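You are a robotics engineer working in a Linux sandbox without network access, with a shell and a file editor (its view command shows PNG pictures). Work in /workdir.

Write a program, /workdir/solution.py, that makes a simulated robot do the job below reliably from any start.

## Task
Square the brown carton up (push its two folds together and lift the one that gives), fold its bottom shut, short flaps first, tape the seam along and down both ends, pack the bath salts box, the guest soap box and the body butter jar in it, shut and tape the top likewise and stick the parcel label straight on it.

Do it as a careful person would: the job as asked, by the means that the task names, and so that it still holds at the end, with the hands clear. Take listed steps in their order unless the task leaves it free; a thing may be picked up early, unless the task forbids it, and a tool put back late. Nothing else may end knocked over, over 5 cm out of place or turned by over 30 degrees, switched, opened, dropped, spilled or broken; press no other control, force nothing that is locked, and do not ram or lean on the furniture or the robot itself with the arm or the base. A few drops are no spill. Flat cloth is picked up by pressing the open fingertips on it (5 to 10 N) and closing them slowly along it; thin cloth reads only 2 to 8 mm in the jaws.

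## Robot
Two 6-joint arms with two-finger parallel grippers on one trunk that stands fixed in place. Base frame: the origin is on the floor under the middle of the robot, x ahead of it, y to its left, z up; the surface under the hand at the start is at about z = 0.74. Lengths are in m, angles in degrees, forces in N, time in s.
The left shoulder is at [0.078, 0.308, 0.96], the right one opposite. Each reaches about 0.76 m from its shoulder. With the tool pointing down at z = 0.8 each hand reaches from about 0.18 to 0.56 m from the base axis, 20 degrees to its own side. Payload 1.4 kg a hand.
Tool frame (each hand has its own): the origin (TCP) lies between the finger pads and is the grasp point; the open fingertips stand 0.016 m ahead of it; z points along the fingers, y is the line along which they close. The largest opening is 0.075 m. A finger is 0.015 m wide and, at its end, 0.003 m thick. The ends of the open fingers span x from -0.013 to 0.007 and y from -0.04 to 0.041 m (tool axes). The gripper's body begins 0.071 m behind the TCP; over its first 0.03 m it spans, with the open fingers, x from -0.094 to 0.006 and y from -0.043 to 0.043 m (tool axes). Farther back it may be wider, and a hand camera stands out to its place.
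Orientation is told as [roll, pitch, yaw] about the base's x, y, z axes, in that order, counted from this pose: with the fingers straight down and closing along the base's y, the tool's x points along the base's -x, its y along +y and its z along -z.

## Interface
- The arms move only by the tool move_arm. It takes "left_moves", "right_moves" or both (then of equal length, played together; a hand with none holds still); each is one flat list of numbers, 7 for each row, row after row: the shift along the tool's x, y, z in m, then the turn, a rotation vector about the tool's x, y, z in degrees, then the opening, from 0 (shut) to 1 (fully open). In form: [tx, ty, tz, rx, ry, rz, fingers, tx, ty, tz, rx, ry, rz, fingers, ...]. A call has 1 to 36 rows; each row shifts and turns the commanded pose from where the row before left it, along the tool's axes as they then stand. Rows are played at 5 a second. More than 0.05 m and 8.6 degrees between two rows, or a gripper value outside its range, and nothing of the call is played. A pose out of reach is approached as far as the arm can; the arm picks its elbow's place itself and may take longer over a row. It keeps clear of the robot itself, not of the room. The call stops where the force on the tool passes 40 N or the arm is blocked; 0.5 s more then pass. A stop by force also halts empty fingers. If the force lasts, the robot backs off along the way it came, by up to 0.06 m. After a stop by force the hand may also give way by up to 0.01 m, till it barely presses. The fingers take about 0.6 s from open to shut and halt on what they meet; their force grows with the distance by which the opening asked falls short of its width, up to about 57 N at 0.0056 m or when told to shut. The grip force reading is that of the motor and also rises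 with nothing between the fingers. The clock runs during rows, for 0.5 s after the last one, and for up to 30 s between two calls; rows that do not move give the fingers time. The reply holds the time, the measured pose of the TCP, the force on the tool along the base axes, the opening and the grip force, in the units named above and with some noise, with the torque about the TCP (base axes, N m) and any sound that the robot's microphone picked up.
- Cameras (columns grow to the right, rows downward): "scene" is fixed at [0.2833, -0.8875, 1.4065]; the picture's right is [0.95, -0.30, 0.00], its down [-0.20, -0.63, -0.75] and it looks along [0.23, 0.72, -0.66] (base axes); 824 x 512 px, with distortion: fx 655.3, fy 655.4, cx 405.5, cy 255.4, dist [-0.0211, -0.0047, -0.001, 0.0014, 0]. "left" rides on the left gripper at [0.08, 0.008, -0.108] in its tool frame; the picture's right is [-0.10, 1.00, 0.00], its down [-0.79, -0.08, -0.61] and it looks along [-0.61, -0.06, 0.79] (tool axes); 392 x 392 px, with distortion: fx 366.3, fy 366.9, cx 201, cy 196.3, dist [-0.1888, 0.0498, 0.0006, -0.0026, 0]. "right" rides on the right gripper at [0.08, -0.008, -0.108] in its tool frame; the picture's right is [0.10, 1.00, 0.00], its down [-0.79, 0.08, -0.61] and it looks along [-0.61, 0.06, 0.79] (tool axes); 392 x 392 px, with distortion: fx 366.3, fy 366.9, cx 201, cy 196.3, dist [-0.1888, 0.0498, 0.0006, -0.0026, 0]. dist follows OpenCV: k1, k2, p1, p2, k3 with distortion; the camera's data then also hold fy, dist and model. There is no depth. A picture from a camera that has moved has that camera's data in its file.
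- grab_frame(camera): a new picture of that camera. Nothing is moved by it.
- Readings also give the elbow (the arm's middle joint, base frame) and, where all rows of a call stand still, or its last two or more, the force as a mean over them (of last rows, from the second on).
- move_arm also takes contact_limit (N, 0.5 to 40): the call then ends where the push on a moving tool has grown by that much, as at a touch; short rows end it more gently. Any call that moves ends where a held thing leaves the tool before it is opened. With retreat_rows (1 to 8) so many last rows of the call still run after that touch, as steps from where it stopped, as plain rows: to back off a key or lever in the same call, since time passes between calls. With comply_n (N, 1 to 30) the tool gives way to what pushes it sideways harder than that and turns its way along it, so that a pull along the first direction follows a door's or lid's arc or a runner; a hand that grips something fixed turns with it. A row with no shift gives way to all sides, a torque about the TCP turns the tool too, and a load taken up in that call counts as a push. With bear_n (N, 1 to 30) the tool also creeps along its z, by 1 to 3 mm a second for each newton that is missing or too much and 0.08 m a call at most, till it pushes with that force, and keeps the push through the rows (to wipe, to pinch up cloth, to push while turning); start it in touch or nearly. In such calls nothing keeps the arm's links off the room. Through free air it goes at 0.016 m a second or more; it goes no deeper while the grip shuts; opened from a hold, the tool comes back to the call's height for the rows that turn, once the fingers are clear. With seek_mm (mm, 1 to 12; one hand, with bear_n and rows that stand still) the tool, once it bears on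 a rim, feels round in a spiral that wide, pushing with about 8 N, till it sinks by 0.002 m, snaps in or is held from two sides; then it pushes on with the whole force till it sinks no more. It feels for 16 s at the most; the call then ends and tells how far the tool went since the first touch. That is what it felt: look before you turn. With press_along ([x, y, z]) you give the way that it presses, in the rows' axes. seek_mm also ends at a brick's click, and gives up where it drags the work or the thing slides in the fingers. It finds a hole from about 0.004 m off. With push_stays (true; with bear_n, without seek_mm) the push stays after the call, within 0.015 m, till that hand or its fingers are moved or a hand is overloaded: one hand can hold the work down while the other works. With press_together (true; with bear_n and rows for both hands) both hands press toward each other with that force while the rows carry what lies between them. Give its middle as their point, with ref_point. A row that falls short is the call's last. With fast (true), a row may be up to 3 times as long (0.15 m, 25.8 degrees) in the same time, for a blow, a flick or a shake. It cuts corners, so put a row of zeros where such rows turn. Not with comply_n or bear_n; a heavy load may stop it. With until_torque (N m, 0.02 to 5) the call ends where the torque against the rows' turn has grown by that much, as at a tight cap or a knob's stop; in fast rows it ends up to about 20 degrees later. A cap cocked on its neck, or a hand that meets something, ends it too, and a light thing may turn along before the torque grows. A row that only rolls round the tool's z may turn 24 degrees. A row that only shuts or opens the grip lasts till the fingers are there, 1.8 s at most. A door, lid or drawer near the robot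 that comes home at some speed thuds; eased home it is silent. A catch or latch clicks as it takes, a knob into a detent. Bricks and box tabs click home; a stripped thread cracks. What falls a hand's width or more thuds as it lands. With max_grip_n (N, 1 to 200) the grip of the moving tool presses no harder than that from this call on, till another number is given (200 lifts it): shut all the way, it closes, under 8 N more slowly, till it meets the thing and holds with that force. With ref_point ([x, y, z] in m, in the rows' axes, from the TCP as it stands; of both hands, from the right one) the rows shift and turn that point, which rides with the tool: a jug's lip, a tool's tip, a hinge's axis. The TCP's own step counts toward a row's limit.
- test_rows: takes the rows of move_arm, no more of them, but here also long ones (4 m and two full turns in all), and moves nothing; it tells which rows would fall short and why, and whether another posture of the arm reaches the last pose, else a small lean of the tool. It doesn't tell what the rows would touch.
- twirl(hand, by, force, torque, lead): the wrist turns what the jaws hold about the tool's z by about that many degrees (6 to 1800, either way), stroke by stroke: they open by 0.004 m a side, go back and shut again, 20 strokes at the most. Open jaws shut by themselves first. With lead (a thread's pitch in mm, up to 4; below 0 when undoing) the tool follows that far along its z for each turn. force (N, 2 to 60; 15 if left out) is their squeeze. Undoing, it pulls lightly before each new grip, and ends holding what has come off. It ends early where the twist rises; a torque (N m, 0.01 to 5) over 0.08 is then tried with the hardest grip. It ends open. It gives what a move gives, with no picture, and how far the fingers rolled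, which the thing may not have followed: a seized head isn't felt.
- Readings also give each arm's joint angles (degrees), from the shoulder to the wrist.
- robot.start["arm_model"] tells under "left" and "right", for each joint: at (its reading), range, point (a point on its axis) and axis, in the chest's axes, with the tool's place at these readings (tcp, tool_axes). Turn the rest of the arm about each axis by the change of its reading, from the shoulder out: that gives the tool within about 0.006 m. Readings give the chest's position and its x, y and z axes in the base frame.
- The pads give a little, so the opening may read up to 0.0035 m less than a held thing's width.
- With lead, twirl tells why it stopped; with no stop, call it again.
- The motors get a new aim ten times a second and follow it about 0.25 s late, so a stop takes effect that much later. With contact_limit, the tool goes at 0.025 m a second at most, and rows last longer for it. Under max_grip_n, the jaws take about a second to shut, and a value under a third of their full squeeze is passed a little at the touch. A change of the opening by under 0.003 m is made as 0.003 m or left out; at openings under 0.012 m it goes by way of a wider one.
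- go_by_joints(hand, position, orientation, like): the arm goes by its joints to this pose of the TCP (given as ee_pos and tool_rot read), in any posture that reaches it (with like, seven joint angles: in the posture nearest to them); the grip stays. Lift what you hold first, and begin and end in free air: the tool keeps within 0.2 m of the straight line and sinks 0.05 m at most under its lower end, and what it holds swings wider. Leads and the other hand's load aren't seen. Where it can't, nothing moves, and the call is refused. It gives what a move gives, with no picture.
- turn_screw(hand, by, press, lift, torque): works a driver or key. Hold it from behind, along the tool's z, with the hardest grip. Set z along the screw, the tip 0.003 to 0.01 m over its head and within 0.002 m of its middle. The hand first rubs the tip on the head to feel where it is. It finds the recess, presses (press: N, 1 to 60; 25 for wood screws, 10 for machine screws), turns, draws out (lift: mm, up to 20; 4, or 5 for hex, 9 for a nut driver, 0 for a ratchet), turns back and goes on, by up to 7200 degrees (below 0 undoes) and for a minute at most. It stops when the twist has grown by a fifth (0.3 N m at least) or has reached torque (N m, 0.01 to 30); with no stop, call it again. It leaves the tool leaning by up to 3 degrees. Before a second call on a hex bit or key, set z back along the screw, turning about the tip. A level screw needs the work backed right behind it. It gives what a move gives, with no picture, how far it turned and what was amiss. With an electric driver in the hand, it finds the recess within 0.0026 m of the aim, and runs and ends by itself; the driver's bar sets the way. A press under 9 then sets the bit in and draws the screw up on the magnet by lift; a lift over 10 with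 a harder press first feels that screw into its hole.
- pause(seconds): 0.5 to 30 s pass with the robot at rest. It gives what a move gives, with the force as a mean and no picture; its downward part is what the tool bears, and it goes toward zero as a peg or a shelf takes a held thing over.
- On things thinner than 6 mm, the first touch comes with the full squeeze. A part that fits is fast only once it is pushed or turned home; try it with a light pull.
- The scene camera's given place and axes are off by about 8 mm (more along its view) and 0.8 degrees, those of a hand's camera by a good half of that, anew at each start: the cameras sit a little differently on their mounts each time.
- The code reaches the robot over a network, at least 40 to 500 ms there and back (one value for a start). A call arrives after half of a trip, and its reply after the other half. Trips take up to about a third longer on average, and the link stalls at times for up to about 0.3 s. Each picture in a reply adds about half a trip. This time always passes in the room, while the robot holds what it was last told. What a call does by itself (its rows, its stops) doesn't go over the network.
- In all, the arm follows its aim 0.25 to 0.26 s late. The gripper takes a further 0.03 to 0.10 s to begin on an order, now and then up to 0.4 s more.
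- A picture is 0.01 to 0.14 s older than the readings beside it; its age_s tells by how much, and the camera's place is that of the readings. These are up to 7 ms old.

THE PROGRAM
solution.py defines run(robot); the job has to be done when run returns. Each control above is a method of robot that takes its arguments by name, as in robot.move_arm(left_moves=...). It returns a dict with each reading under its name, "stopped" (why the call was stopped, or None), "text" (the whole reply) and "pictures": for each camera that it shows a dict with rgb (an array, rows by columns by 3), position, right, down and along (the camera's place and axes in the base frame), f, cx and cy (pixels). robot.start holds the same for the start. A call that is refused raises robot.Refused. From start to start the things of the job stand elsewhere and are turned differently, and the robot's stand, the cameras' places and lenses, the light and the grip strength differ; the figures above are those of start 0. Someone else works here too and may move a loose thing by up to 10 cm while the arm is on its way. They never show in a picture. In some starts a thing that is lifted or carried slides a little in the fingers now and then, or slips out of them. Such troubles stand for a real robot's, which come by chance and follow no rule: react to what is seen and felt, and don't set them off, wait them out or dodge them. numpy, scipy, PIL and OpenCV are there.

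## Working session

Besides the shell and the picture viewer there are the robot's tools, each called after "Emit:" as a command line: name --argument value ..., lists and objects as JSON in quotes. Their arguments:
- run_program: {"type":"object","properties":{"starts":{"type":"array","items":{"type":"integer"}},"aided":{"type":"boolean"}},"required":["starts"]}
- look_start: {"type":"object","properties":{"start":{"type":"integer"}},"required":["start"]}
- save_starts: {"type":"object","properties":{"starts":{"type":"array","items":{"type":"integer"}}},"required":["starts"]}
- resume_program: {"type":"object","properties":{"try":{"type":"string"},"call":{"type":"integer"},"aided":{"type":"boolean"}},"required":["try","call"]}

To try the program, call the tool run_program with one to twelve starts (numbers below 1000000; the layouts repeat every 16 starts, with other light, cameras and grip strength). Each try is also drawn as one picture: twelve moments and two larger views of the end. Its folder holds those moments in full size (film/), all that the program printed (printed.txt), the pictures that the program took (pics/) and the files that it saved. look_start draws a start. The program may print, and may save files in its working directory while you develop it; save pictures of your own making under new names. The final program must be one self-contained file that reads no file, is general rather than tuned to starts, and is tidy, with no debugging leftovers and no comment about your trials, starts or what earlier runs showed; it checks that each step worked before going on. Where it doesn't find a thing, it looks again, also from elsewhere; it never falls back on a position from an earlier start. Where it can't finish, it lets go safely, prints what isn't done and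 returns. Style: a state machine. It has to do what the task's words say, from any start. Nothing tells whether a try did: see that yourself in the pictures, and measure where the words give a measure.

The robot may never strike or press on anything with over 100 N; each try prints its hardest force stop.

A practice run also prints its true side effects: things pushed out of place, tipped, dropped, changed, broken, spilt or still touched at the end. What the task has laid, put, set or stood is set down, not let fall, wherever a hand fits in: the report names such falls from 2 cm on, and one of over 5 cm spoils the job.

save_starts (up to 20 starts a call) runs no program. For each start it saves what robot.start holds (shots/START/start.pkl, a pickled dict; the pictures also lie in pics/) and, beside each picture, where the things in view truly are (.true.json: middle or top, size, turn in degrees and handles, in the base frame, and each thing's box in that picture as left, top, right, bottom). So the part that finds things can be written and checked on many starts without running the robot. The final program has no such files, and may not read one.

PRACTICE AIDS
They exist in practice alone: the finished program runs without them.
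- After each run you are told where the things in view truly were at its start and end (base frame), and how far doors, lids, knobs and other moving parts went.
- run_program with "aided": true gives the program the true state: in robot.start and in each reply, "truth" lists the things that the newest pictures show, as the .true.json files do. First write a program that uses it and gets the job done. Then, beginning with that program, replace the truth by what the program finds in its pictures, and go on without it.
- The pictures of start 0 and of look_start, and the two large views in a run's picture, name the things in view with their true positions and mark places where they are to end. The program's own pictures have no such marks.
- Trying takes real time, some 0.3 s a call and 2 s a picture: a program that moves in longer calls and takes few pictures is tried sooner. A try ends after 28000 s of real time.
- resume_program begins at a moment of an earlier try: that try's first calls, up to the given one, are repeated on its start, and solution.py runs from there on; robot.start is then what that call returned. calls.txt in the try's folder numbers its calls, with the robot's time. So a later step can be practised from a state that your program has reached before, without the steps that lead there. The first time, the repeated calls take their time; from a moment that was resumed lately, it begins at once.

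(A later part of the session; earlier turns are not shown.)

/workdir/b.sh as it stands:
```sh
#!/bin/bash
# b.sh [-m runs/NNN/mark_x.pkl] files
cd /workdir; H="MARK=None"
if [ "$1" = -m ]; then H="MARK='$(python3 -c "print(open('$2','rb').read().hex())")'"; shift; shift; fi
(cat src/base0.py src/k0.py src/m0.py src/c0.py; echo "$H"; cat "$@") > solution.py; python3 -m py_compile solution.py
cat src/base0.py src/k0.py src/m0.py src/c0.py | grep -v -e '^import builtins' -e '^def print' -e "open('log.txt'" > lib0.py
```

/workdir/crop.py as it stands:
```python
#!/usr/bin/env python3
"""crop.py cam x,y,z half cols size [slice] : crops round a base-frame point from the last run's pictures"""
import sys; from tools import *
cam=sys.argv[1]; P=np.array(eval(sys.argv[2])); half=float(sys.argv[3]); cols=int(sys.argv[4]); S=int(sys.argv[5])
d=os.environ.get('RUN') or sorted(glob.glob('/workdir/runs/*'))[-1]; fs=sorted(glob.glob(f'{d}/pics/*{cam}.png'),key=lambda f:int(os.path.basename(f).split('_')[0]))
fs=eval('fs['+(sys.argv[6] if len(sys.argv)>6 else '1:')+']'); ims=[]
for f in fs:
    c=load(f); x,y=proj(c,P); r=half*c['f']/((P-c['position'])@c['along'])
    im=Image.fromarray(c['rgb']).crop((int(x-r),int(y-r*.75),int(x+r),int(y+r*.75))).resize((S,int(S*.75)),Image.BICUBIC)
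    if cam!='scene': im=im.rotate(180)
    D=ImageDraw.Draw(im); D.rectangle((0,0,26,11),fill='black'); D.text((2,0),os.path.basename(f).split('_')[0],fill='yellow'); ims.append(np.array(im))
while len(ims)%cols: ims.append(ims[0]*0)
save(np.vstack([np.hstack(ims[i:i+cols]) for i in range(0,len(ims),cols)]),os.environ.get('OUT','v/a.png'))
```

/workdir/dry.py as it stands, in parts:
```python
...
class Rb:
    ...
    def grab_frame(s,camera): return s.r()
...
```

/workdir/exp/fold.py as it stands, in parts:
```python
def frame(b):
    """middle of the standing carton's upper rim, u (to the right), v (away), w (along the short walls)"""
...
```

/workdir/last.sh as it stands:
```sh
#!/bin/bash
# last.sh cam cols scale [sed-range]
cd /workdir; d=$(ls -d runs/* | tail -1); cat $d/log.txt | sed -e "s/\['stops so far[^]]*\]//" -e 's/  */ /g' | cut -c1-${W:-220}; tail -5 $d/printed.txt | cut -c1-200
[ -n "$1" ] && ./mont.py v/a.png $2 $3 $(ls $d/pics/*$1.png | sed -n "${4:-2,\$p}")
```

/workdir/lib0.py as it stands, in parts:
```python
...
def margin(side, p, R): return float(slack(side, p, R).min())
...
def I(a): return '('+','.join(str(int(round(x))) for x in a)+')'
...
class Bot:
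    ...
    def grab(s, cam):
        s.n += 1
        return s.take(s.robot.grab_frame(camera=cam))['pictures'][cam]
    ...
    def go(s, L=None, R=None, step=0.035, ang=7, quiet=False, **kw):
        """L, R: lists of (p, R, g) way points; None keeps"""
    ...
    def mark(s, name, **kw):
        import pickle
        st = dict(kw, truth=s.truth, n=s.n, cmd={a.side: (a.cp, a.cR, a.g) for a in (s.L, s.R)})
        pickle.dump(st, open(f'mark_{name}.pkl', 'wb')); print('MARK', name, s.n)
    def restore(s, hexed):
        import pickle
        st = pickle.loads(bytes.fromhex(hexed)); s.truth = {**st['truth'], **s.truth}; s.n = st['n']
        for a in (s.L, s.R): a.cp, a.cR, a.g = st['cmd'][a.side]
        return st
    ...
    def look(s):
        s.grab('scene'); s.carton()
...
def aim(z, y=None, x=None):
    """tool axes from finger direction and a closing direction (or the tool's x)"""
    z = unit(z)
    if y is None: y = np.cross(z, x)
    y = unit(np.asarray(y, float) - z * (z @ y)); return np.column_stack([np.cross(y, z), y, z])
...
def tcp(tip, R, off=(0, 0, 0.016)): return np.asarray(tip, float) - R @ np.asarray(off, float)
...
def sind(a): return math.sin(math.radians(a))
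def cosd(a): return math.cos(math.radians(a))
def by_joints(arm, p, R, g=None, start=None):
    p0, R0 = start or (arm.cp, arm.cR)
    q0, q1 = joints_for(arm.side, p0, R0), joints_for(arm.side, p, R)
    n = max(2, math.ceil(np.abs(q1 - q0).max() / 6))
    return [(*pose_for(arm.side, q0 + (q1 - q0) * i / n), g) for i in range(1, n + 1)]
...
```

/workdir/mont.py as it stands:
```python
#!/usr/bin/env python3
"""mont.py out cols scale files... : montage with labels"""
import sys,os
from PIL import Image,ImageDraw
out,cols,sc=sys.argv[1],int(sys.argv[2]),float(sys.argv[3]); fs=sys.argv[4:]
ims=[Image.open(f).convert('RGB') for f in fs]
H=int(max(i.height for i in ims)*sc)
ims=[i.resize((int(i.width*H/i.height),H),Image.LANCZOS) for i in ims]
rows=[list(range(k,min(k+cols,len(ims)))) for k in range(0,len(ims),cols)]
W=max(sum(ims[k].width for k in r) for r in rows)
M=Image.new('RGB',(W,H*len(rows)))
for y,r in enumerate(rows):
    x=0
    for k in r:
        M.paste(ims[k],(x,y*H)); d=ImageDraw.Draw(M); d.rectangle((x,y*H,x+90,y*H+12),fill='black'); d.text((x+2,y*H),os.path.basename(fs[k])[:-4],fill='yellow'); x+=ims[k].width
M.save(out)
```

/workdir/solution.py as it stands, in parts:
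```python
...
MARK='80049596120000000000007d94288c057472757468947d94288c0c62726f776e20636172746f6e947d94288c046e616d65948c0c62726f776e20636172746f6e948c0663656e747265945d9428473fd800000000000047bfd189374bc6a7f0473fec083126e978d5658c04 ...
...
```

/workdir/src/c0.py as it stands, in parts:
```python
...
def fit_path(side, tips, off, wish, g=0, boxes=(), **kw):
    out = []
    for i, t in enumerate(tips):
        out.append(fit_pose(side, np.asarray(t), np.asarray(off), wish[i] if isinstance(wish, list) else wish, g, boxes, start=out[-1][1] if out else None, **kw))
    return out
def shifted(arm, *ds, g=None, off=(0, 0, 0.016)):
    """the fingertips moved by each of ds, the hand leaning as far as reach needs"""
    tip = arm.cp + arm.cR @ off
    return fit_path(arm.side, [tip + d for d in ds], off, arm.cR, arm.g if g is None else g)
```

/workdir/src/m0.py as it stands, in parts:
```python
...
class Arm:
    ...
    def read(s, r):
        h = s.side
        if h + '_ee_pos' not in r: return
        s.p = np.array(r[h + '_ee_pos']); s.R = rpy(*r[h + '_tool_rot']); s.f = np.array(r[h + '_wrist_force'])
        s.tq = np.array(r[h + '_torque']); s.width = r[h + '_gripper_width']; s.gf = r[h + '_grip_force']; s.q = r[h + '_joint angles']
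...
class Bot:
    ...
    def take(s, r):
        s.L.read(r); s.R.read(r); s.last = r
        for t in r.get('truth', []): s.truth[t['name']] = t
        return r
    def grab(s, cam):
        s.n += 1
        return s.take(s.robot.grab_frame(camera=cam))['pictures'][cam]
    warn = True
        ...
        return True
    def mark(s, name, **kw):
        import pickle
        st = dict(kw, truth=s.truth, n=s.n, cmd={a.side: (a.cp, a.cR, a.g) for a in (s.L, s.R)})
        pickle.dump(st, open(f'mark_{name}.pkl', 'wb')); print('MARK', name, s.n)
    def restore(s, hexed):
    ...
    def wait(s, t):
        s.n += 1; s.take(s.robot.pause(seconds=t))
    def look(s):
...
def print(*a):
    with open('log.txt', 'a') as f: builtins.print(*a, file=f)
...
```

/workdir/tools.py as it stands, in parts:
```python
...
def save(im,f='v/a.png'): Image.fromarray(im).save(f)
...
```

```bash
cd /workdir && ./last.sh; ./crop.py scene 0.42,-0.2,0.96 0.22 4 340 -4:
```

```text
 carton (375,-274,876) -85.0 90 bbf=-1 btf=1 bw=92 fbf=-1 lbf=88 ltf=1 lw=88 rbf=87 rw=88
frame (460,-270,926) [ 0.0872 -0.9962 0. ] [0.9988 0.0488 0. ]
#76 t95.7 R p(498,-198,937) e(9,4,14) eR(1,-4,0) f(-2,3,11) w0 ['the right forearm leant on something, up to 11 N']
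 carton (388,-274,877) -85.0 90 bbf=4 btf=1 bw=92 fbf=-1 lbf=96 ltf=1 lw=88 rbf=93 rw=88
 carton (388,-274,877) -85.0 90 bbf=4 btf=1 bw=92 fbf=-1 lbf=96 ltf=1 lw=88 rbf=93 rw=88
#80 t99.4 L p(394,-230,1016) e(-1,0,1) eR(0,0,0) f(-6,9,-4) w45 ['the right forearm leant on something, up to 11 N']
 carton (388,-274,877) -85.0 91 bbf=4 btf=1 bw=92 fbf=-1 lbf=96 ltf=1 lw=88 rbf=93 rw=88
#82 t101.1 L p(404,-234,1000) e(-5,-6,2) eR(-1,1,-1) f(2,-5,3) w45 ['the right forearm leant on something, up to 11 N']
 carton (390,-274,877) -86.0 91 bbf=5 btf=1 bw=92 fbf=2 lbf=98 ltf=1 lw=88 rbf=94 rw=88
#84 t102.6 L p(408,-234,989) e(-12,-6,10) eR(-1,2,-2) f(-9,9,7) w46 ['the right forearm leant on something, up to 10 N']
 carton (392,-274,876) -86.0 91 bbf=5 btf=1 bw=92 fbf=4 ftf=-1 lbf=98 ltf=1 lw=88 rbf=94 rw=88
MARK half 85
```

View /workdir/v/a.png

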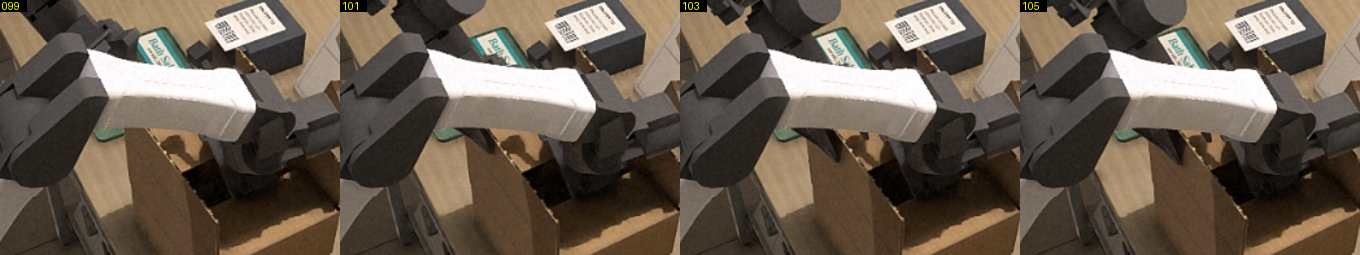

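```bash
cd /workdir && cat >> src/c0.py <<'E'
def hand_boxes(p, R, g):
    h = 0.0375 * g
    parts = [((-0.044, 0, -0.075), (0.05, max(0.045, h + 0.028), 0.018)), ((-0.044, 0, -0.15), (0.033, 0.033, 0.06)), ((-0.022, 0, -0.036), (0.028, h + 0.02, 0.02)), ((0.06, 0, -0.122), (0.05, 0.016, 0.016))]
    return [(p + R @ c, R, np.array(half)) for c, half in parts]
E
cat > exp/s1.py <<'E'
def fold_long(b):
    m,u,v,w=frame(b); print('frame',I(m*1000),u,w)
    A=np.column_stack([u,v,Z]); flaps=[(m+s*0.1*w,A,np.array([0.12,0.017,0.089])) for s in (-1,1)]
    H=m+0.085*w+0.068*u
    def S(lean,d,g,back=0,dz=0):
        R=aim(v*sind(lean)-Z*cosd(lean),x=u)
        return tcp(H-d*v+dz*Z-back*R[:,2],R,(0,0.0375*g,0.016)),R,g
    lean=20
    while min(margin('right',*S(lean,0.03,1,k)[:2]) for k in (0,0.09))<3: lean+=1
    print('lean',lean)
    rb=hand_boxes(*S(lean,0.02,1))+hand_boxes(*S(lean+10,0.02,0.3))
    l=fit_path('left',[m-0.065*u-0.015*v+z*Z for z in (0.05,-0.004)],(0,0,0.016),aim(-Z+1.0*u+0.2*v,y=v),0,flaps+rb)
    print(I(l[-1][1][:,2]*100))
    b.go(L=shifted(b.L,0.03*Z-0.03*u),R=shifted(b.R,0.05*Z+0.03*u-0.02*v),quiet=True)
    b.go(L=l,quiet=True)
    b.go(R=by_joints(b.R,*S(lean,0.0,1,0.1)),quiet=True); b.look(); b.grab('right')
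    b.go(R=[S(lean,0.01,1,0.05),S(lean,0.02,1,0,-0.004)],step=0.015); b.look(); b.grab('right')
    b.mark('straddle')
    b.go(R=[S(lean+3,0.02,g,0,-0.004) for g in (0.9,0.8,0.7,0.6)]); b.look()
    b.go(R=[S(lean+8,0.02,g,0,-0.004) for g in (0.5,0.4,0.3,0.25)]); b.look(); b.grab('right')
    b.mark('trapped')
def run(robot):
    b=Bot(robot); b.restore(MARK); b.look()
    fold_long(b)
E
./b.sh -m runs/037_start5/mark_short.pkl exp/fold.py exp/s1.py && ./dry.py; grep lean /tmp/dry/log.txt
```

```text
lean 20
```

Emit:
resume_program --try "037_start5" --call 65 --aided true

```text
start 5: the program ran to its end; ended at 99 s after 14 calls; force stops 0; side effects: pc carton left bottom is still touched; pc carton back bottom is still touched; pc carton right bottom is still touched; picture: runs/043_start5/film.png
truly, at the start (base frame, m): brown carton middle [0.511, -0.173, 0.742], turned -94.0 degrees; bath salts box middle [0.54, 0.1, 0.763], turned -90.0 degrees; brown carton inside top [0.466, -0.17, 0.828], turned -94.0 degrees; guest soap box middle [0.445, 0.142, 0.759], turned -90.0 degrees; body butter jar middle [0.445, 0.045, 0.764], turned -90.0 degrees; parcel label middle [0.684, 0.07, 0.815], turned -90.0 degrees; brown carton left bottom flap middle [0.424, -0.132, 0.749], turned to 0.0 degrees (shut 90.0, open 0.0); brown carton front bottom flap middle [0.417, -0.166, 0.742], turned to 0.0 degrees (shut 90.0, open 0.0); brown carton back bottom flap middle [0.406, -0.336, 0.752], turned to 0.0 degrees (shut 90.0, open 0.0); brown carton left wall middle [0.513, -0.138, 0.749], turned to 2.0 degrees (shut 90.0, open 0.0); brown carton right bottom flap middle [0.408, -0.371, 0.745], turned to -0.0 degrees (shut 90.0, open 0.0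); brown carton back wall middle [0.5, -0.342, 0.752], turned to 178.0 degrees (shut 90.0, open 0.0); brown carton right wall middle [0.497, -0.377, 0.745], turned to 2.0 degrees (shut 90.0, open 0.0); brown carton left top flap middle [0.603, -0.144, 0.749], turned to 0.0 degrees (shut 90.0, open 0.0); brown carton front top flap middle [0.605, -0.179, 0.742], turned to 0.0 degrees (shut 90.0, open 0.0); toiletries tray middle [0.49, 0.1, 0.745], turned -90.0 degrees
truly, at the end (base frame, m): brown carton middle [0.361, -0.265, 0.876], turned -83.0 degrees; brown carton inside top [0.447, -0.255, 0.921], turned -83.0 degrees; body butter jar middle [0.446, 0.051, 0.764], turned -90.0 degrees; parcel label middle [0.684, 0.07, 0.815], turned -90.0 degrees; brown carton left bottom flap middle [0.438, -0.175, 0.908], turned to 110.8 degrees (shut 90.0, open 0.0); brown carton back bottom flap middle [0.521, -0.248, 0.968], turned to 17.4 degrees (shut 90.0, open 0.0); brown carton left wall middle [0.434, -0.135, 0.876], turned to 89.4 degrees (shut 90.0, open 0.0); brown carton right bottom flap middle [0.457, -0.334, 0.928], turned to 83.5 degrees (shut 90.0, open 0.0); brown carton back wall middle [0.534, -0.247, 0.877], turned to 90.6 degrees (shut 90.0, open 0.0); brown carton front bottom flap middle [0.36, -0.265, 0.97], turned to -0.7 degrees (shut 90.0, open 0.0); brown carton right wall middle [0.461, -0.377, 0.876], turned to 89.4 degrees (shut 90.0, open 0.0); brown carton left top flap middle [0.434, -0.135, 0.787], turned to 0.7 degrees (shut 90.0, open 0.0); brown carton back top flap middle [0.534, -0.247, 0.783], turned to 0.0 degrees (shut 90.0, open 0.0); brown carton front top flap middle [0.363, -0.265, 0.783], turned to 2.6 degrees (shut 90.0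, open 0.0); brown carton right top flap middle [0.461, -0.377, 0.787], turned to -0.5 degrees (shut 90.0, open 0.0); carton leaflet middle [0.82, -0.24, 0.873], turned -90.0 degrees
truly, parts that move: brown carton left bottom flap turns from 90 (shut) to 0 (open) degrees: 0 at the start, 0 to 117.3 on the way, 110.8 at the end; brown carton front bottom flap turns from 90 (shut) to 0 (open) degrees: 0 at the start, -0.7 to 0 on the way, -0.7 at the end; brown carton back bottom flap turns from 90 (shut) to 0 (open) degrees: 0 at the start, -1.4 to 17.4 on the way, 17.4 at the end; brown carton left wall turns from 90 (shut) to 0 (open) degrees: 2 at the start, 2 to 89.4 on the way, 89.4 at the end; brown carton right bottom flap turns from 90 (shut) to 0 (open) degrees: -0 at the start, -0 to 87.1 on the way, 83.5 at the end; brown carton back wall turns from 90 (shut) to 0 (open) degrees: 178 at the start, 90.6 to 178 on the way, 90.6 at the end; brown carton right wall turns from 90 (shut) to 0 (open) degrees: 2 at the start, 2 to 89.4 on the way, 89.4 at the end; brown carton left top flap turns from 90 (shut) to 0 (open) degrees: 0 at the start, 0 to 0.7 on the way, 0.7 at the end
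```

```bash
cd /workdir && ./last.sh; ./crop.py scene 0.48,-0.25,0.97 0.2 4 340 -4:
```

```text
 carton (373,-265,876) -84.0 90 bbf=-1 btf=1 bw=91 fbf=-1 lbf=70 ltf=1 lw=89 rbf=59 rw=89
frame (458,-257,926) [ 0.1045 -0.9945 0. ] [0.9956 0.0941 0. ]
lean 20
(21,-68,-70)
 carton (373,-265,876) -84.0 90 bbf=-1 btf=1 bw=91 fbf=-1 lbf=115 ltf=1 lw=89 rbf=57 rw=89
#72 t95.8 R p(555,-314,952) e(-4,1,1) eR(1,1,0) f(-2,1,6) w75 
 carton (375,-261,876) -84.0 90 bbf=-1 btf=2 bw=92 fbf=-1 lbf=114 ltf=1 lw=88 rbf=86 rw=88
MARK straddle 74
#75 t97.4 R p(549,-316,947) e(5,2,1) eR(0,-1,0) f(7,1,4) w45 
 carton (374,-261,876) -84.0 90 bbf=6 btf=1 bw=92 fbf=-1 ftf=2 lbf=113 ltf=1 lw=88 rbf=87 rw=88
#77 t99.2 R p(538,-314,945) e(8,5,4) eR(1,-2,-1) f(1,0,0) w20 stopped in row 4 (right hand): the held thing left the tool; the commanded pose is now the measured one ['stopped in row 4 (right hand): the held thing left t
 carton (360,-265,876) -83.0 90 bbf=16 bw=91 fbf=-1 ftf=3 lbf=111 ltf=1 lw=89 rbf=84 rw=89
MARK trapped 79
```

View /workdir/v/a.png

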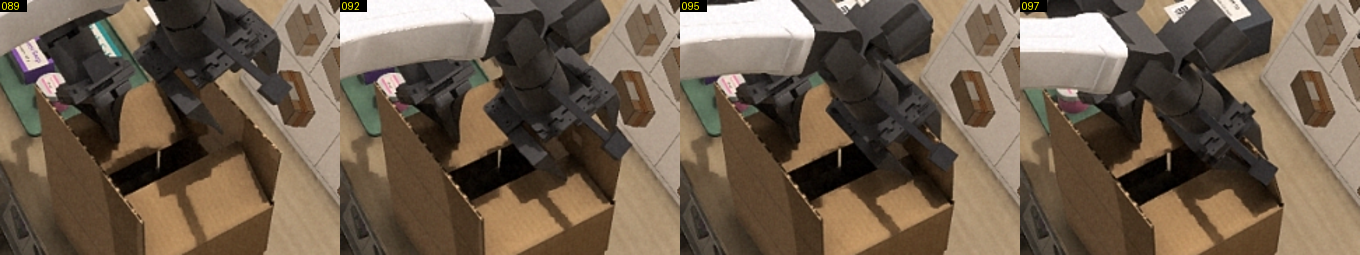

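```bash
cd /workdir
cat > exp/s2.py <<'E'
def run(robot):
    b=Bot(robot); b.restore(MARK); b.look(); print(b.L)
    m,u,v,w=frame(b); print('frame',I(m*1000),u,w)
    H=m+0.085*w+0.068*u+0.002*Z
    def P(lean,g,r):
        R=aim(v*sind(lean)-Z*cosd(lean),x=u)
        return tcp(H-r*R[:,2],R),R,g
    b.go(R=[P(20,.7,0.008),P(20,.4,0.012),P(20,0,0.014),P(20,0,0.014)]); b.look()
    b.go(R=[P(35,0,0.014)],ang=4); b.look()
    b.mark('trapped')
    def at(s,a,r=0.065,du=0.02): return m+0.003*Z+s*0.089*v+s*du*u+r*(Z*cosd(a)-s*v*sind(a))
    def path(s,tips):
        if s<0: return fit_path('left',tips,(0,-0.0375*.4,0.016),aim(-Z+1.0*u+0.4*v,y=v),.4,weight=(1,1,2))
        return fit_path('right',tips,(0,0,0.016),aim(-Z-0.4*u+0.3*v,y=-v),0,weight=(1,1,2))
    l=path(-1,[m-0.08*u-0.03*v+0.115*Z,at(-1,-20,du=0.05)+0.055*Z,at(-1,-15,du=0.04)])
    b.go(L=shifted(b.L,0.07*Z-0.02*u)+l,quiet=True); b.look()
    def do(s,A,**k):
        W=path(s,[at(s,a,du=0.04) for a in A]); b.go(**{'L' if s<0 else 'R':W},step=0.01,**k); b.look()
    for A in ((0,15),(30,45),(60,75),(92,)): do(-1,A)
    b.mark('near')
    b.go(R=[P(50,0,0.014),P(50,0.5,0.014)],ang=4); b.look()
    b.go(R=[P(40,0.5,0.06),P(35,0.5,0.11)],ang=4); b.look()
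    r=path(1,[at(1,10,0.12,0.04),at(1,10,0.07,0.04)])
    b.go(R=by_joints(b.R,*r[0])+r[1:],quiet=True); b.look()
    for A in ((30,45),(60,75),(92,)): do(1,A)
    b.mark('long')
E
./b.sh -m runs/043_start5/mark_straddle.pkl exp/fold.py exp/s2.py && ./dry.py
```

```text
(no output)
```

Emit:
resume_program --try "043_start5" --call 74 --aided true

```text
start 5: the program ran to its end; ended at 118 s after 27 calls; force stops 0; side effects: pc carton front bottom is still touched; picture: runs/044_start5/film.png
truly, at the start (base frame, m): brown carton middle [0.511, -0.173, 0.742], turned -94.0 degrees; bath salts box middle [0.54, 0.1, 0.763], turned -90.0 degrees; brown carton inside top [0.466, -0.17, 0.828], turned -94.0 degrees; guest soap box middle [0.445, 0.142, 0.759], turned -90.0 degrees; body butter jar middle [0.445, 0.045, 0.764], turned -90.0 degrees; parcel label middle [0.684, 0.07, 0.815], turned -90.0 degrees; brown carton left bottom flap middle [0.424, -0.132, 0.749], turned to 0.0 degrees (shut 90.0, open 0.0); brown carton front bottom flap middle [0.417, -0.166, 0.742], turned to 0.0 degrees (shut 90.0, open 0.0); brown carton back bottom flap middle [0.406, -0.336, 0.752], turned to 0.0 degrees (shut 90.0, open 0.0); brown carton left wall middle [0.513, -0.138, 0.749], turned to 2.0 degrees (shut 90.0, open 0.0); brown carton right bottom flap middle [0.408, -0.371, 0.745], turned to -0.0 degrees (shut 90.0, open 0.0); brown carton back wall middle [0.5, -0.342, 0.752], turned to 178.0 degrees (shut 90.0, open 0.0); brown carton right wall middle [0.497, -0.377, 0.745], turned to 2.0 degrees (shut 90.0, open 0.0); brown carton left top flap middle [0.603, -0.144, 0.749], turned to 0.0 degrees (shut 90.0, open 0.0); brown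 carton front top flap middle [0.605, -0.179, 0.742], turned to 0.0 degrees (shut 90.0, open 0.0); toiletries tray middle [0.49, 0.1, 0.745], turned -90.0 degrees
truly, at the end (base frame, m): brown carton middle [0.469, -0.277, 0.852], turned -97.0 degrees; brown carton inside top [0.521, -0.283, 0.935], turned -97.0 degrees; guest soap box middle [0.445, 0.142, 0.759], turned -90.0 degrees; body butter jar middle [0.446, 0.051, 0.764], turned -90.0 degrees; parcel label middle [0.684, 0.07, 0.815], turned -90.0 degrees; brown carton right bottom flap middle [0.506, -0.361, 0.944], turned to 78.1 degrees (shut 90.0, open 0.0); brown carton front bottom flap middle [0.421, -0.271, 0.933], turned to -1.8 degrees (shut 90.0, open 0.0); brown carton back bottom flap middle [0.563, -0.286, 1.014], turned to 14.4 degrees (shut 90.0, open 0.0); brown carton left bottom flap middle [0.527, -0.204, 0.941], turned to 82.3 degrees (shut 90.0, open 0.0); brown carton back wall middle [0.618, -0.293, 0.94], turned to 89.5 degrees (shut 90.0, open 0.0); brown carton right wall middle [0.529, -0.406, 0.897], turned to 90.5 degrees (shut 90.0, open 0.0); brown carton left wall middle [0.558, -0.164, 0.896], turned to 90.5 degrees (shut 90.0, open 0.0); brown carton front top flap middle [0.468, -0.278, 0.775], turned to -68.6 degrees (shut 90.0, open 0.0); brown carton back top flap middle [0.665, -0.299, 0.859], turned to 0.1 degrees (shut 90.0, open 0.0); brown carton right top flap middle [0.574, -0.411, 0.819], turned to 1.2 degrees (shut 90.0, open 0.0); brown carton left top flap middle [0.603, -0.171, 0.818], turned to 1.9 degrees (shut 90.0, open 0.0)
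truly, parts that move: brown carton left bottom flap turns from 90 (shut) to 0 (open) degrees: 0 at the start, 0 to 117.3 on the way, 82.3 at the end; brown carton front bottom flap turns from 90 (shut) to 0 (open) degrees: 0 at the start, -7 to 11.1 on the way, -1.8 at the end; brown carton back bottom flap turns from 90 (shut) to 0 (open) degrees: 0 at the start, -1.4 to 35.4 on the way, 14.4 at the end; brown carton left wall turns from 90 (shut) to 0 (open) degrees: 2 at the start, 2 to 92.3 on the way, 90.5 at the end; brown carton right bottom flap turns from 90 (shut) to 0 (open) degrees: -0 at the start, -0 to 90.1 on the way, 78.1 at the end; brown carton back wall turns from 90 (shut) to 0 (open) degrees: 178 at the start, 87.7 to 178 on the way, 89.5 at the end; brown carton right wall turns from 90 (shut) to 0 (open) degrees: 2 at the start, 2 to 92.3 on the way, 90.5 at the end; brown carton left top flap turns from 90 (shut) to 0 (open) degrees: 0 at the start, -2.3 to 3.2 on the way, 1.9 at the end
```

```bash
cd /workdir && ./last.sh; ./crop.py scene 0.46,-0.25,0.96 0.2 4 340 -12:
```

```text
 carton (375,-261,876) -84.0 90 bbf=-1 btf=2 bw=92 fbf=-1 lbf=114 ltf=1 lw=88 rbf=86 rw=88
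L p(434,-187,934) e(2,-4,1) eR(-1,0,0) f(5,-7,2) w0
frame (460,-256,926) [ 0.1045 -0.9945 0. ] [0.9979 0.0645 0. ]
#76 t97.5 R p(539,-316,951) e(-2,3,-5) eR(1,1,-1) f(1,2,-1) w3 
 carton (369,-268,876) -83.0 89 bbf=18 bw=90 fbf=-1 lbf=115 ltf=1 lw=90 rbf=81 rw=90
#78 t99.0 R p(528,-316,945) e(-6,4,-8) eR(1,3,0) f(6,4,3) w3 
 carton (363,-272,876) -83.0 89 bbf=32 bw=88 fbf=-1 ftf=3 lbf=115 ltf=1 lw=92 rbf=82 rw=92
MARK trapped 79
 carton (366,-273,876) -83.0 88 bbf=32 bw=88 fbf=-1 ftf=1 lbf=107 ltf=1 lw=92 rbf=82 rw=92
#82 t103.1 L p(375,-210,1005) e(-17,-2,-1) eR(0,4,-2) f(-12,11,-1) w30 
 carton (380,-275,877) -84.0 85 bbf=33 bw=88 fbf=1 ftf=-2 lbf=88 ltf=1 lw=92 rbf=82 rw=92
#84 t104.6 L p(389,-213,992) e(-32,-8,2) eR(-2,7,-4) f(-15,8,3) w31 
 carton (391,-274,877) -84.0 83 bbf=33 bw=88 fbf=4 ftf=-7 lbf=88 ltf=1 lw=92 rbf=82 rw=92
#86 t106.0 L p(408,-212,972) e(-30,-9,12) eR(-3,6,-4) f(-10,5,15) w31 
 carton (419,-271,868) -86.0 75 bbf=29 bw=89 fbf=9 ftf=-42 lbf=87 ltf=1 lw=91 rbf=83 rw=91
#88 t107.1 L p(408,-213,963) e(-32,-9,22) eR(-3,6,-4) f(-14,8,28) w31 
 carton (419,-271,867) -86.0 74 bbf=29 bw=89 fbf=9 ftf=-42 lbf=87 ltf=1 lw=91 rbf=83 rw=91
MARK near 89
#90 t109.0 R p(543,-325,966) e(14,-5,18) eR(0,-5,-2) f(9,-2,2) w38 
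 carton (425,-277,865) -86.0 72 bbf=35 bw=89 fbf=11 ftf=-46 lbf=87 ltf=-2 lw=91 rbf=90 rtf=1 rw=91
#92 t110.6 R p(492,-328,1037) e(12,-3,5) eR(-1,-3,0) f(2,-1,-2) w37 
 carton (469,-280,864) -94.0 72 bbf=14 bw=90 fbf=-5 ftf=-47 lbf=82 ltf=3 lw=90 rbf=78 rtf=1 rw=90
 carton (471,-279,865) -94.0 72 bbf=14 bw=90 fbf=-5 ftf=-47 lbf=82 ltf=3 lw=90 rbf=78 rtf=1 rw=90
#96 t115.4 R p(508,-295,990) e(5,2,0) eR(1,-1,-1) f(8,0,4) w0 
 carton (471,-280,864) -94.0 72 bbf=14 bw=90 fbf=-7 ftf=-47 lbf=82 ltf=3 lw=90 rbf=78 rtf=1 rw=90
#98 t116.8 R p(501,-293,967) e(15,5,7) eR(2,-3,-1) f(9,0,7) w0 
 carton (470,-278,858) -95.0 64 bbf=14 bw=90 fbf=-6 ftf=-61 lbf=82 ltf=2 lw=90 rbf=78 rtf=1 rw=90
#100 t117.9 R p(503,-296,950) e(19,3,9) eR(2,-4,-2) f(8,-2,8) w0 
 carton (469,-277,852) -97.0 60 bbf=14 bw=90 fbf=-2 ftf=-69 lbf=82 ltf=2 lw=90 rbf=78 rtf=1 rw=90
MARK long 101
```

View /workdir/v/a.png

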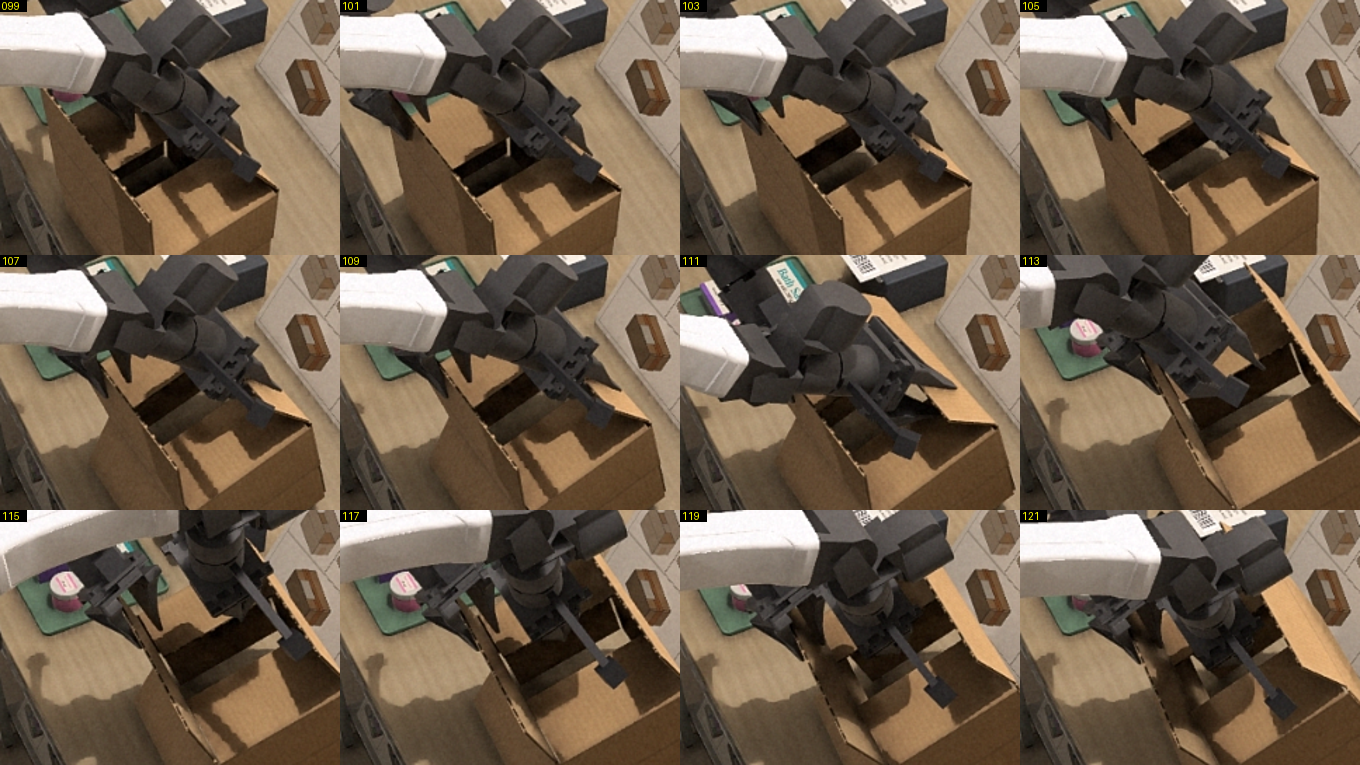

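```bash
cd /workdir
cat > exp/s3.py <<'E'
def run(robot):
    b=Bot(robot); b.restore(MARK); b.look(); print(b.L)
    m,u,v,w=frame(b); print('frame',I(m*1000),u,w)
    H=m+0.085*w+0.068*u+0.002*Z
    def P(lean,g,r):
        R=aim(v*sind(lean)-Z*cosd(lean),x=u)
        return tcp(H-r*R[:,2],R),R,g
    b.go(R=[P(20,.7,0.004),P(20,.4,0.006),P(20,0,0.008),P(20,0,0.008)]); b.look()
    b.go(R=[P(35,0,0.008),P(50,0,0.008)],ang=4); b.look()
    b.mark('trapped')
    m,u,v,w=frame(b)
    def at(s,a,r,du): return m+0.003*Z+s*0.087*v+du*u+r*(Z*cosd(a)-s*v*sind(a))+0.002*(Z*sind(a)+s*v*cosd(a))
    rb=hand_boxes(b.R.p,b.R.R,0)
    def left(tips): return fit_path('left',tips,(0,0,0.016),aim(-Z+1.0*u-0.1*v,y=v),0,rb)
    l=left([m-0.11*u-0.02*v+0.06*Z,m-0.11*u+0.01*v+0.095*Z,at(1,25,.075,-.085),at(1,48,.06,-.08)]); print(I(l[-1][1][:,2]*100))
    b.go(L=l,step=0.02); b.look()
    b.go(L=left([at(1,56,.058,-.08)])); b.look()
    b.go(R=[P(48,0.35,0.008),P(48,0.35,0.008)]); b.look()
    b.go(R=[P(45,0.35,0.06),P(40,0.35,0.12)],ang=4); b.look()
    b.go(L=left([at(1,a,.058,-.08) for a in (70,85,100)]),step=0.01); b.look()
    b.mark('far')
    m,u,v,w=frame(b)
    def right(tips): return fit_path('right',tips,(0,0,0.016),aim(-Z-0.35*u+0.9*v,y=-u),0)
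    r=right([at(-1,-20,0.13,0.03),at(-1,-15,0.07,0.02)])
    b.go(R=by_joints(b.R,*r[0])+r[1:],quiet=True); b.look()
    for A in ((0,15),(30,45),(60,75),(90,98)): b.go(R=right([at(-1,a,.065,.02) for a in A]),step=0.01); b.look()
    b.mark('long')
E
./b.sh -m runs/043_start5/mark_straddle.pkl exp/fold.py exp/s3.py && ./dry.py
```

```text
(no output)
```

Emit:
resume_program --try "043_start5" --call 74 --aided true

```text
start 5: the program ran to its end; ended at 119 s after 25 calls; force stops 0; side effects: pc carton is still touched; pc carton front bottom is still touched; pc carton back is still touched; picture: runs/045_start5/film.png
truly, at the start (base frame, m): brown carton middle [0.511, -0.173, 0.742], turned -94.0 degrees; bath salts box middle [0.54, 0.1, 0.763], turned -90.0 degrees; brown carton inside top [0.466, -0.17, 0.828], turned -94.0 degrees; guest soap box middle [0.445, 0.142, 0.759], turned -90.0 degrees; body butter jar middle [0.445, 0.045, 0.764], turned -90.0 degrees; parcel label middle [0.684, 0.07, 0.815], turned -90.0 degrees; brown carton left bottom flap middle [0.424, -0.132, 0.749], turned to 0.0 degrees (shut 90.0, open 0.0); brown carton front bottom flap middle [0.417, -0.166, 0.742], turned to 0.0 degrees (shut 90.0, open 0.0); brown carton back bottom flap middle [0.406, -0.336, 0.752], turned to 0.0 degrees (shut 90.0, open 0.0); brown carton left wall middle [0.513, -0.138, 0.749], turned to 2.0 degrees (shut 90.0, open 0.0); brown carton right bottom flap middle [0.408, -0.371, 0.745], turned to -0.0 degrees (shut 90.0, open 0.0); brown carton back wall middle [0.5, -0.342, 0.752], turned to 178.0 degrees (shut 90.0, open 0.0); brown carton right wall middle [0.497, -0.377, 0.745], turned to 2.0 degrees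 (shut 90.0, open 0.0); brown carton left top flap middle [0.603, -0.144, 0.749], turned to 0.0 degrees (shut 90.0, open 0.0); brown carton front top flap middle [0.605, -0.179, 0.742], turned to 0.0 degrees (shut 90.0, open 0.0); toiletries tray middle [0.49, 0.1, 0.745], turned -90.0 degrees
truly, at the end (base frame, m): brown carton middle [0.435, -0.34, 0.876], turned -41.0 degrees; bath salts box middle [0.54, 0.1, 0.763], turned -90.0 degrees; brown carton inside top [0.492, -0.275, 0.921], turned -41.0 degrees; guest soap box middle [0.445, 0.142, 0.759], turned -90.0 degrees; body butter jar middle [0.446, 0.051, 0.764], turned -90.0 degrees; parcel label middle [0.684, 0.07, 0.815], turned -90.0 degrees; brown carton front bottom flap middle [0.438, -0.337, 0.97], turned to 5.9 degrees (shut 90.0, open 0.0); brown carton back wall middle [0.55, -0.21, 0.876], turned to 90.2 degrees (shut 90.0, open 0.0); brown carton back bottom flap middle [0.539, -0.223, 0.967], turned to 22.8 degrees (shut 90.0, open 0.0); brown carton left bottom flap middle [0.433, -0.223, 0.928], turned to 83.4 degrees (shut 90.0, open 0.0); brown carton left wall middle [0.401, -0.195, 0.876], turned to 89.8 degrees (shut 90.0, open 0.0); brown carton front top flap middle [0.433, -0.342, 0.783], turned to -2.8 degrees (shut 90.0, open 0.0); brown carton back top flap middle [0.548, -0.213, 0.783], turned to 4.5 degrees (shut 90.0, open 0.0); brown carton right bottom flap middle [0.552, -0.328, 0.928], turned to 83.9 degrees (shut 90.0, open 0.0); brown carton right wall middle [0.584, -0.356, 0.876], turned to 89.8 degrees (shut 90.0, open 0.0); brown carton right top flap middle [0.584, -0.356, 0.786], turned to -0.4 degrees (shut 90.0, open 0.0)
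truly, parts that move: brown carton left bottom flap turns from 90 (shut) to 0 (open) degrees: 0 at the start, 0 to 114.5 on the way, 83.4 at the end; brown carton front bottom flap turns from 90 (shut) to 0 (open) degrees: 0 at the start, -3.2 to 6.6 on the way, 5.9 at the end; brown carton back bottom flap turns from 90 (shut) to 0 (open) degrees: 0 at the start, -1.3 to 49.4 on the way, 22.8 at the end; brown carton left wall turns from 90 (shut) to 0 (open) degrees: 2 at the start, 2 to 92.4 on the way, 89.8 at the end; brown carton right bottom flap turns from 90 (shut) to 0 (open) degrees: -0 at the start, -0 to 86.3 on the way, 83.9 at the end; brown carton back wall turns from 90 (shut) to 0 (open) degrees: 178 at the start, 87.6 to 178 on the way, 90.2 at the end; brown carton right wall turns from 90 (shut) to 0 (open) degrees: 2 at the start, 2 to 92.4 on the way, 89.8 at the end; brown carton left top flap turns from 90 (shut) to 0 (open) degrees: 0 at the start, 0 to 0.7 on the way, 0.6 at the end
```

```bash
cd /workdir && ./last.sh; ./crop.py scene 0.46,-0.25,0.96 0.2 4 340 -12:
```

```text
 carton (375,-261,876) -84.0 90 bbf=-1 btf=2 bw=92 fbf=-1 lbf=114 ltf=1 lw=88 rbf=86 rw=88
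L p(435,-186,934) e(2,-3,1) eR(-1,0,0) f(5,-7,2) w0
frame (460,-256,926) [ 0.1045 -0.9945 0. ] [0.9979 0.0645 0. ]
#76 t97.5 R p(543,-316,947) e(-1,3,-4) eR(1,1,-1) f(8,2,2) w3 
 carton (372,-267,876) -83.0 89 bbf=20 btf=1 bw=90 fbf=-1 ftf=1 lbf=114 ltf=1 lw=90 rbf=82 rw=90
#78 t99.8 R p(530,-317,938) e(-3,3,-6) eR(1,2,-1) f(4,4,4) w3 
 carton (368,-272,876) -84.0 89 bbf=46 btf=1 bw=88 fbf=-3 ftf=1 lbf=114 ltf=1 lw=92 rbf=84 rw=92
MARK trapped 79
(12,-79,-59)
#80 t102.8 L p(492,-164,992) e(7,-1,11) eR(-2,-2,0) f(-6,8,1) w0 
 carton (367,-275,877) -85.0 90 bbf=49 btf=1 bw=88 fbf=-2 ftf=1 lbf=89 ltf=1 lw=92 rbf=85 rw=92
#82 t103.8 L p(493,-167,985) e(12,-4,11) eR(-2,-3,1) f(-4,6,-1) w0 
 carton (366,-275,877) -84.0 90 bbf=49 btf=1 bw=88 fbf=-2 ftf=2 lbf=89 ltf=1 lw=92 rbf=85 rw=92
#84 t105.5 R p(535,-318,944) e(1,1,-1) eR(0,0,0) f(-1,-1,1) w27 
 carton (359,-283,876) -80.0 90 bbf=32 bw=90 fbf=-1 ftf=2 lbf=85 ltf=1 lw=90 rbf=85 rw=90
#86 t106.9 R p(474,-324,1037) e(9,3,4) eR(1,-2,0) f(0,1,-3) w27 
 carton (354,-295,876) -73.0 90 bbf=23 bw=90 fbf=-1 ftf=1 lbf=83 ltf=1 lw=90 rbf=84 rw=90
#88 t109.0 L p(475,-167,936) e(3,-2,4) eR(-1,-1,0) f(-8,9,-2) w0 
 carton (340,-306,876) -69.0 90 bbf=23 btf=-2 bw=90 fbf=-1 ftf=2 lbf=83 ltf=1 lw=90 rbf=84 rw=90
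MARK far 89
 carton (340,-306,876) -69.0 90 bbf=23 btf=-2 bw=90 fbf=-1 ftf=2 lbf=83 ltf=1 lw=90 rbf=84 rw=90
#92 t114.8 R p(346,-325,1001) e(-6,3,-3) eR(0,1,1) f(-5,2,-3) w0 
 carton (353,-316,876) -64.0 90 bbf=23 btf=-1 bw=90 fbf=2 ftf=1 lbf=83 ltf=1 lw=90 rbf=84 rw=90
#94 t116.2 R p(370,-319,984) e(-9,-1,-4) eR(0,2,0) f(-3,-3,2) w0 
 carton (397,-339,877) -50.0 90 bbf=23 btf=-1 bw=90 fbf=6 ftf=1 lbf=83 ltf=1 lw=90 rbf=84 rw=90
#96 t117.7 R p(384,-317,953) e(-11,-7,-6) eR(-2,3,-1) f(-4,-6,4) w0 
 carton (430,-346,877) -41.0 90 bbf=23 bw=90 fbf=7 ftf=1 lbf=83 ltf=1 lw=90 rbf=84 rw=90
#98 t119.0 R p(388,-315,931) e(-10,-5,-3) eR(-1,3,-1) f(-6,-8,13) w0 
 carton (435,-340,876) -41.0 90 bbf=23 btf=4 bw=90 fbf=6 ftf=-3 lbf=83 ltf=1 lw=90 rbf=84 rw=90
MARK long 99
```

View /workdir/v/a.png

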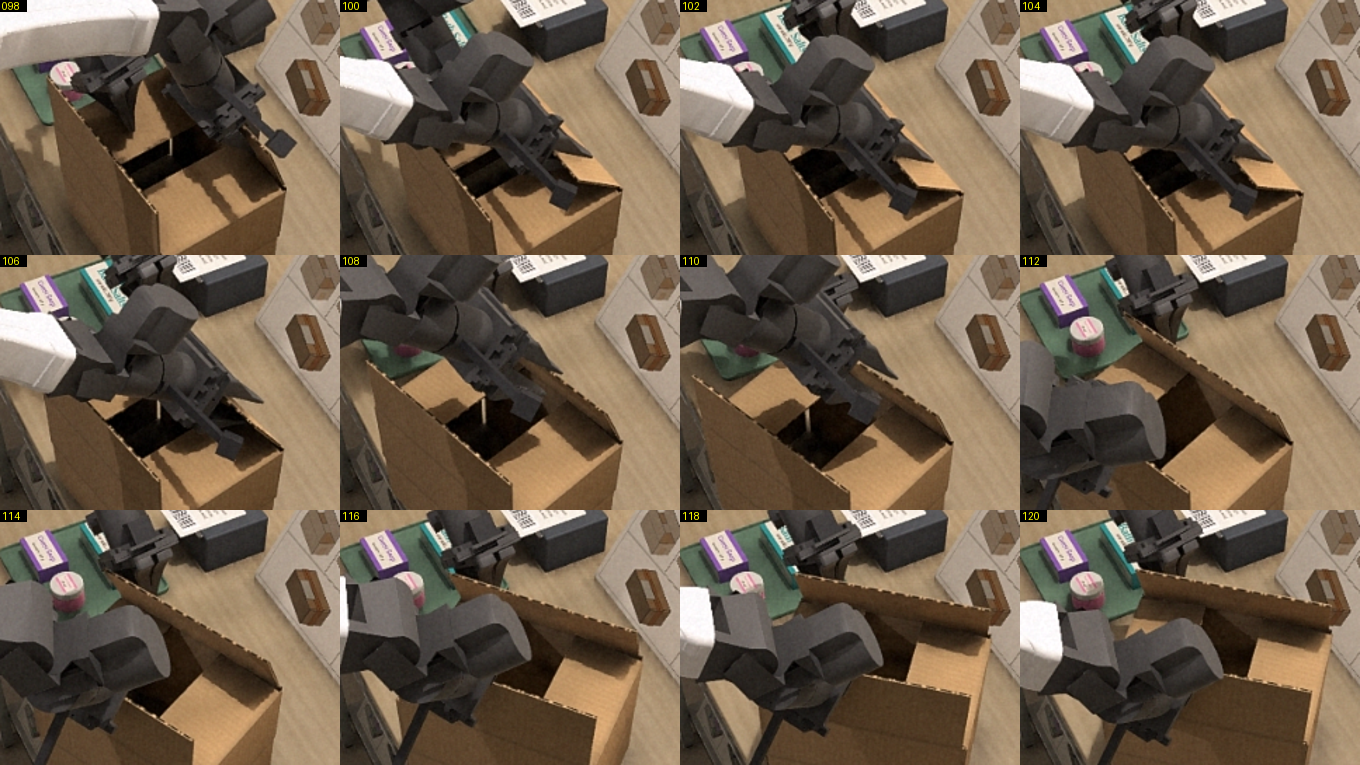

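```bash
cd /workdir
python3 - <<'E'
s=open('/workdir/src/m0.py').read()
s=s.replace("""        s.n += 1
        return s.take(s.robot.grab_frame(camera=cam))['pictures'][cam]""","""        s.save(); s.n += 1
        return s.take(s.robot.grab_frame(camera=cam))['pictures'][cam]""")
s=s.replace("""            s.n += 1
            r = s.take(s.robot.move_arm""","""            s.save(); s.n += 1
            r = s.take(s.robot.move_arm""")
s=s.replace("""    def mark(s, name, **kw):
        import pickle
        st = dict(kw, truth=s.truth, n=s.n, cmd={a.side: (a.cp, a.cR, a.g) for a in (s.L, s.R)})
        pickle.dump(st, open(f'mark_{name}.pkl', 'wb')); print('MARK', name, s.n)""","""    def save(s, name=None):
        import pickle
        st = dict(truth=s.truth, n=s.n, cmd={a.side: (a.cp, a.cR, a.g) for a in (s.L, s.R)})
        pickle.dump(st, open(f'mark_{name or s.n}.pkl', 'wb'))
    def mark(s, name):
        s.save(name); print('MARK', name, s.n)""")
s=s.replace("s.n += 1; s.take(s.robot.pause","s.save(); s.n += 1; s.take(s.robot.pause")
open('/workdir/src/m0.py','w').write(s)
E
cat > exp/s4.py <<'E'
def both_long(b,du=0.035,g=0.5):
    m,u,v,w=frame(b); print('frame',I(m*1000),u,w)
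    def at(s,a,r=0.066): return m+0.003*Z+s*0.087*v+s*du*u+r*(Z*cosd(a)-s*v*sind(a))+0.002*(Z*sind(a)+s*v*cosd(a))
    def path(s,tips):
        if s<0: return fit_path('left',tips,(0,-0.0375*g,0.016),aim(-Z+1.0*u+0.3*v,y=v),g,weight=(1,1,2))
        return fit_path('right',tips,(0,-0.0375*g,0.016),aim(-Z-0.8*u,y=-v),g,weight=(1,1,2))
    l=path(-1,[at(-1,-20)+0.06*Z,at(-1,-15)])
    r=path(1,[at(1,8)+0.05*Z,at(1,8)])
    print(I(l[-1][1][:,2]*100),I(r[-1][1][:,2]*100),I(l[-1][1][:,1]*100),I(r[-1][1][:,1]*100))
    b.go(R=by_joints(b.R,*r[0])+r[1:],quiet=True)
    b.go(L=by_joints(b.L,*l[0])+l[1:],quiet=True); b.look()
    b.mark('ready')
    def do(A,**k):
        L,R=path(-1,[at(-1,a) for a,_ in A]),path(1,[at(1,a) for _,a in A]); b.go(L=L,R=R,step=0.01,**k); b.look(); return L,R
    for A in (((0,23),(15,35)),((32,45),),((48,55),),((62,65),),((78,78),),((92,92),)): L,R=do(A)
    b.mark('long')
def run(robot):
    b=Bot(robot); b.restore(MARK); b.look()
    b.go(L=shifted(b.L,0.05*Z-0.02*u0(b),0.12*Z-0.08*u0(b)),quiet=True); b.wait(3)
    b.go(R=[(None,None,0.6)]*2); b.go(R=shifted(b.R,-0.05*b.R.cR[:,2],-0.09*b.R.cR[:,2]+0.03*Z)); b.look()
    b.mark('rest')
    both_long(b)
def u0(b): return frame(b)[1]
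E
./b.sh -m runs/045_start5/mark_trapped.pkl exp/fold.py exp/s4.py && ./dry.py
```

```text
(no output)
```

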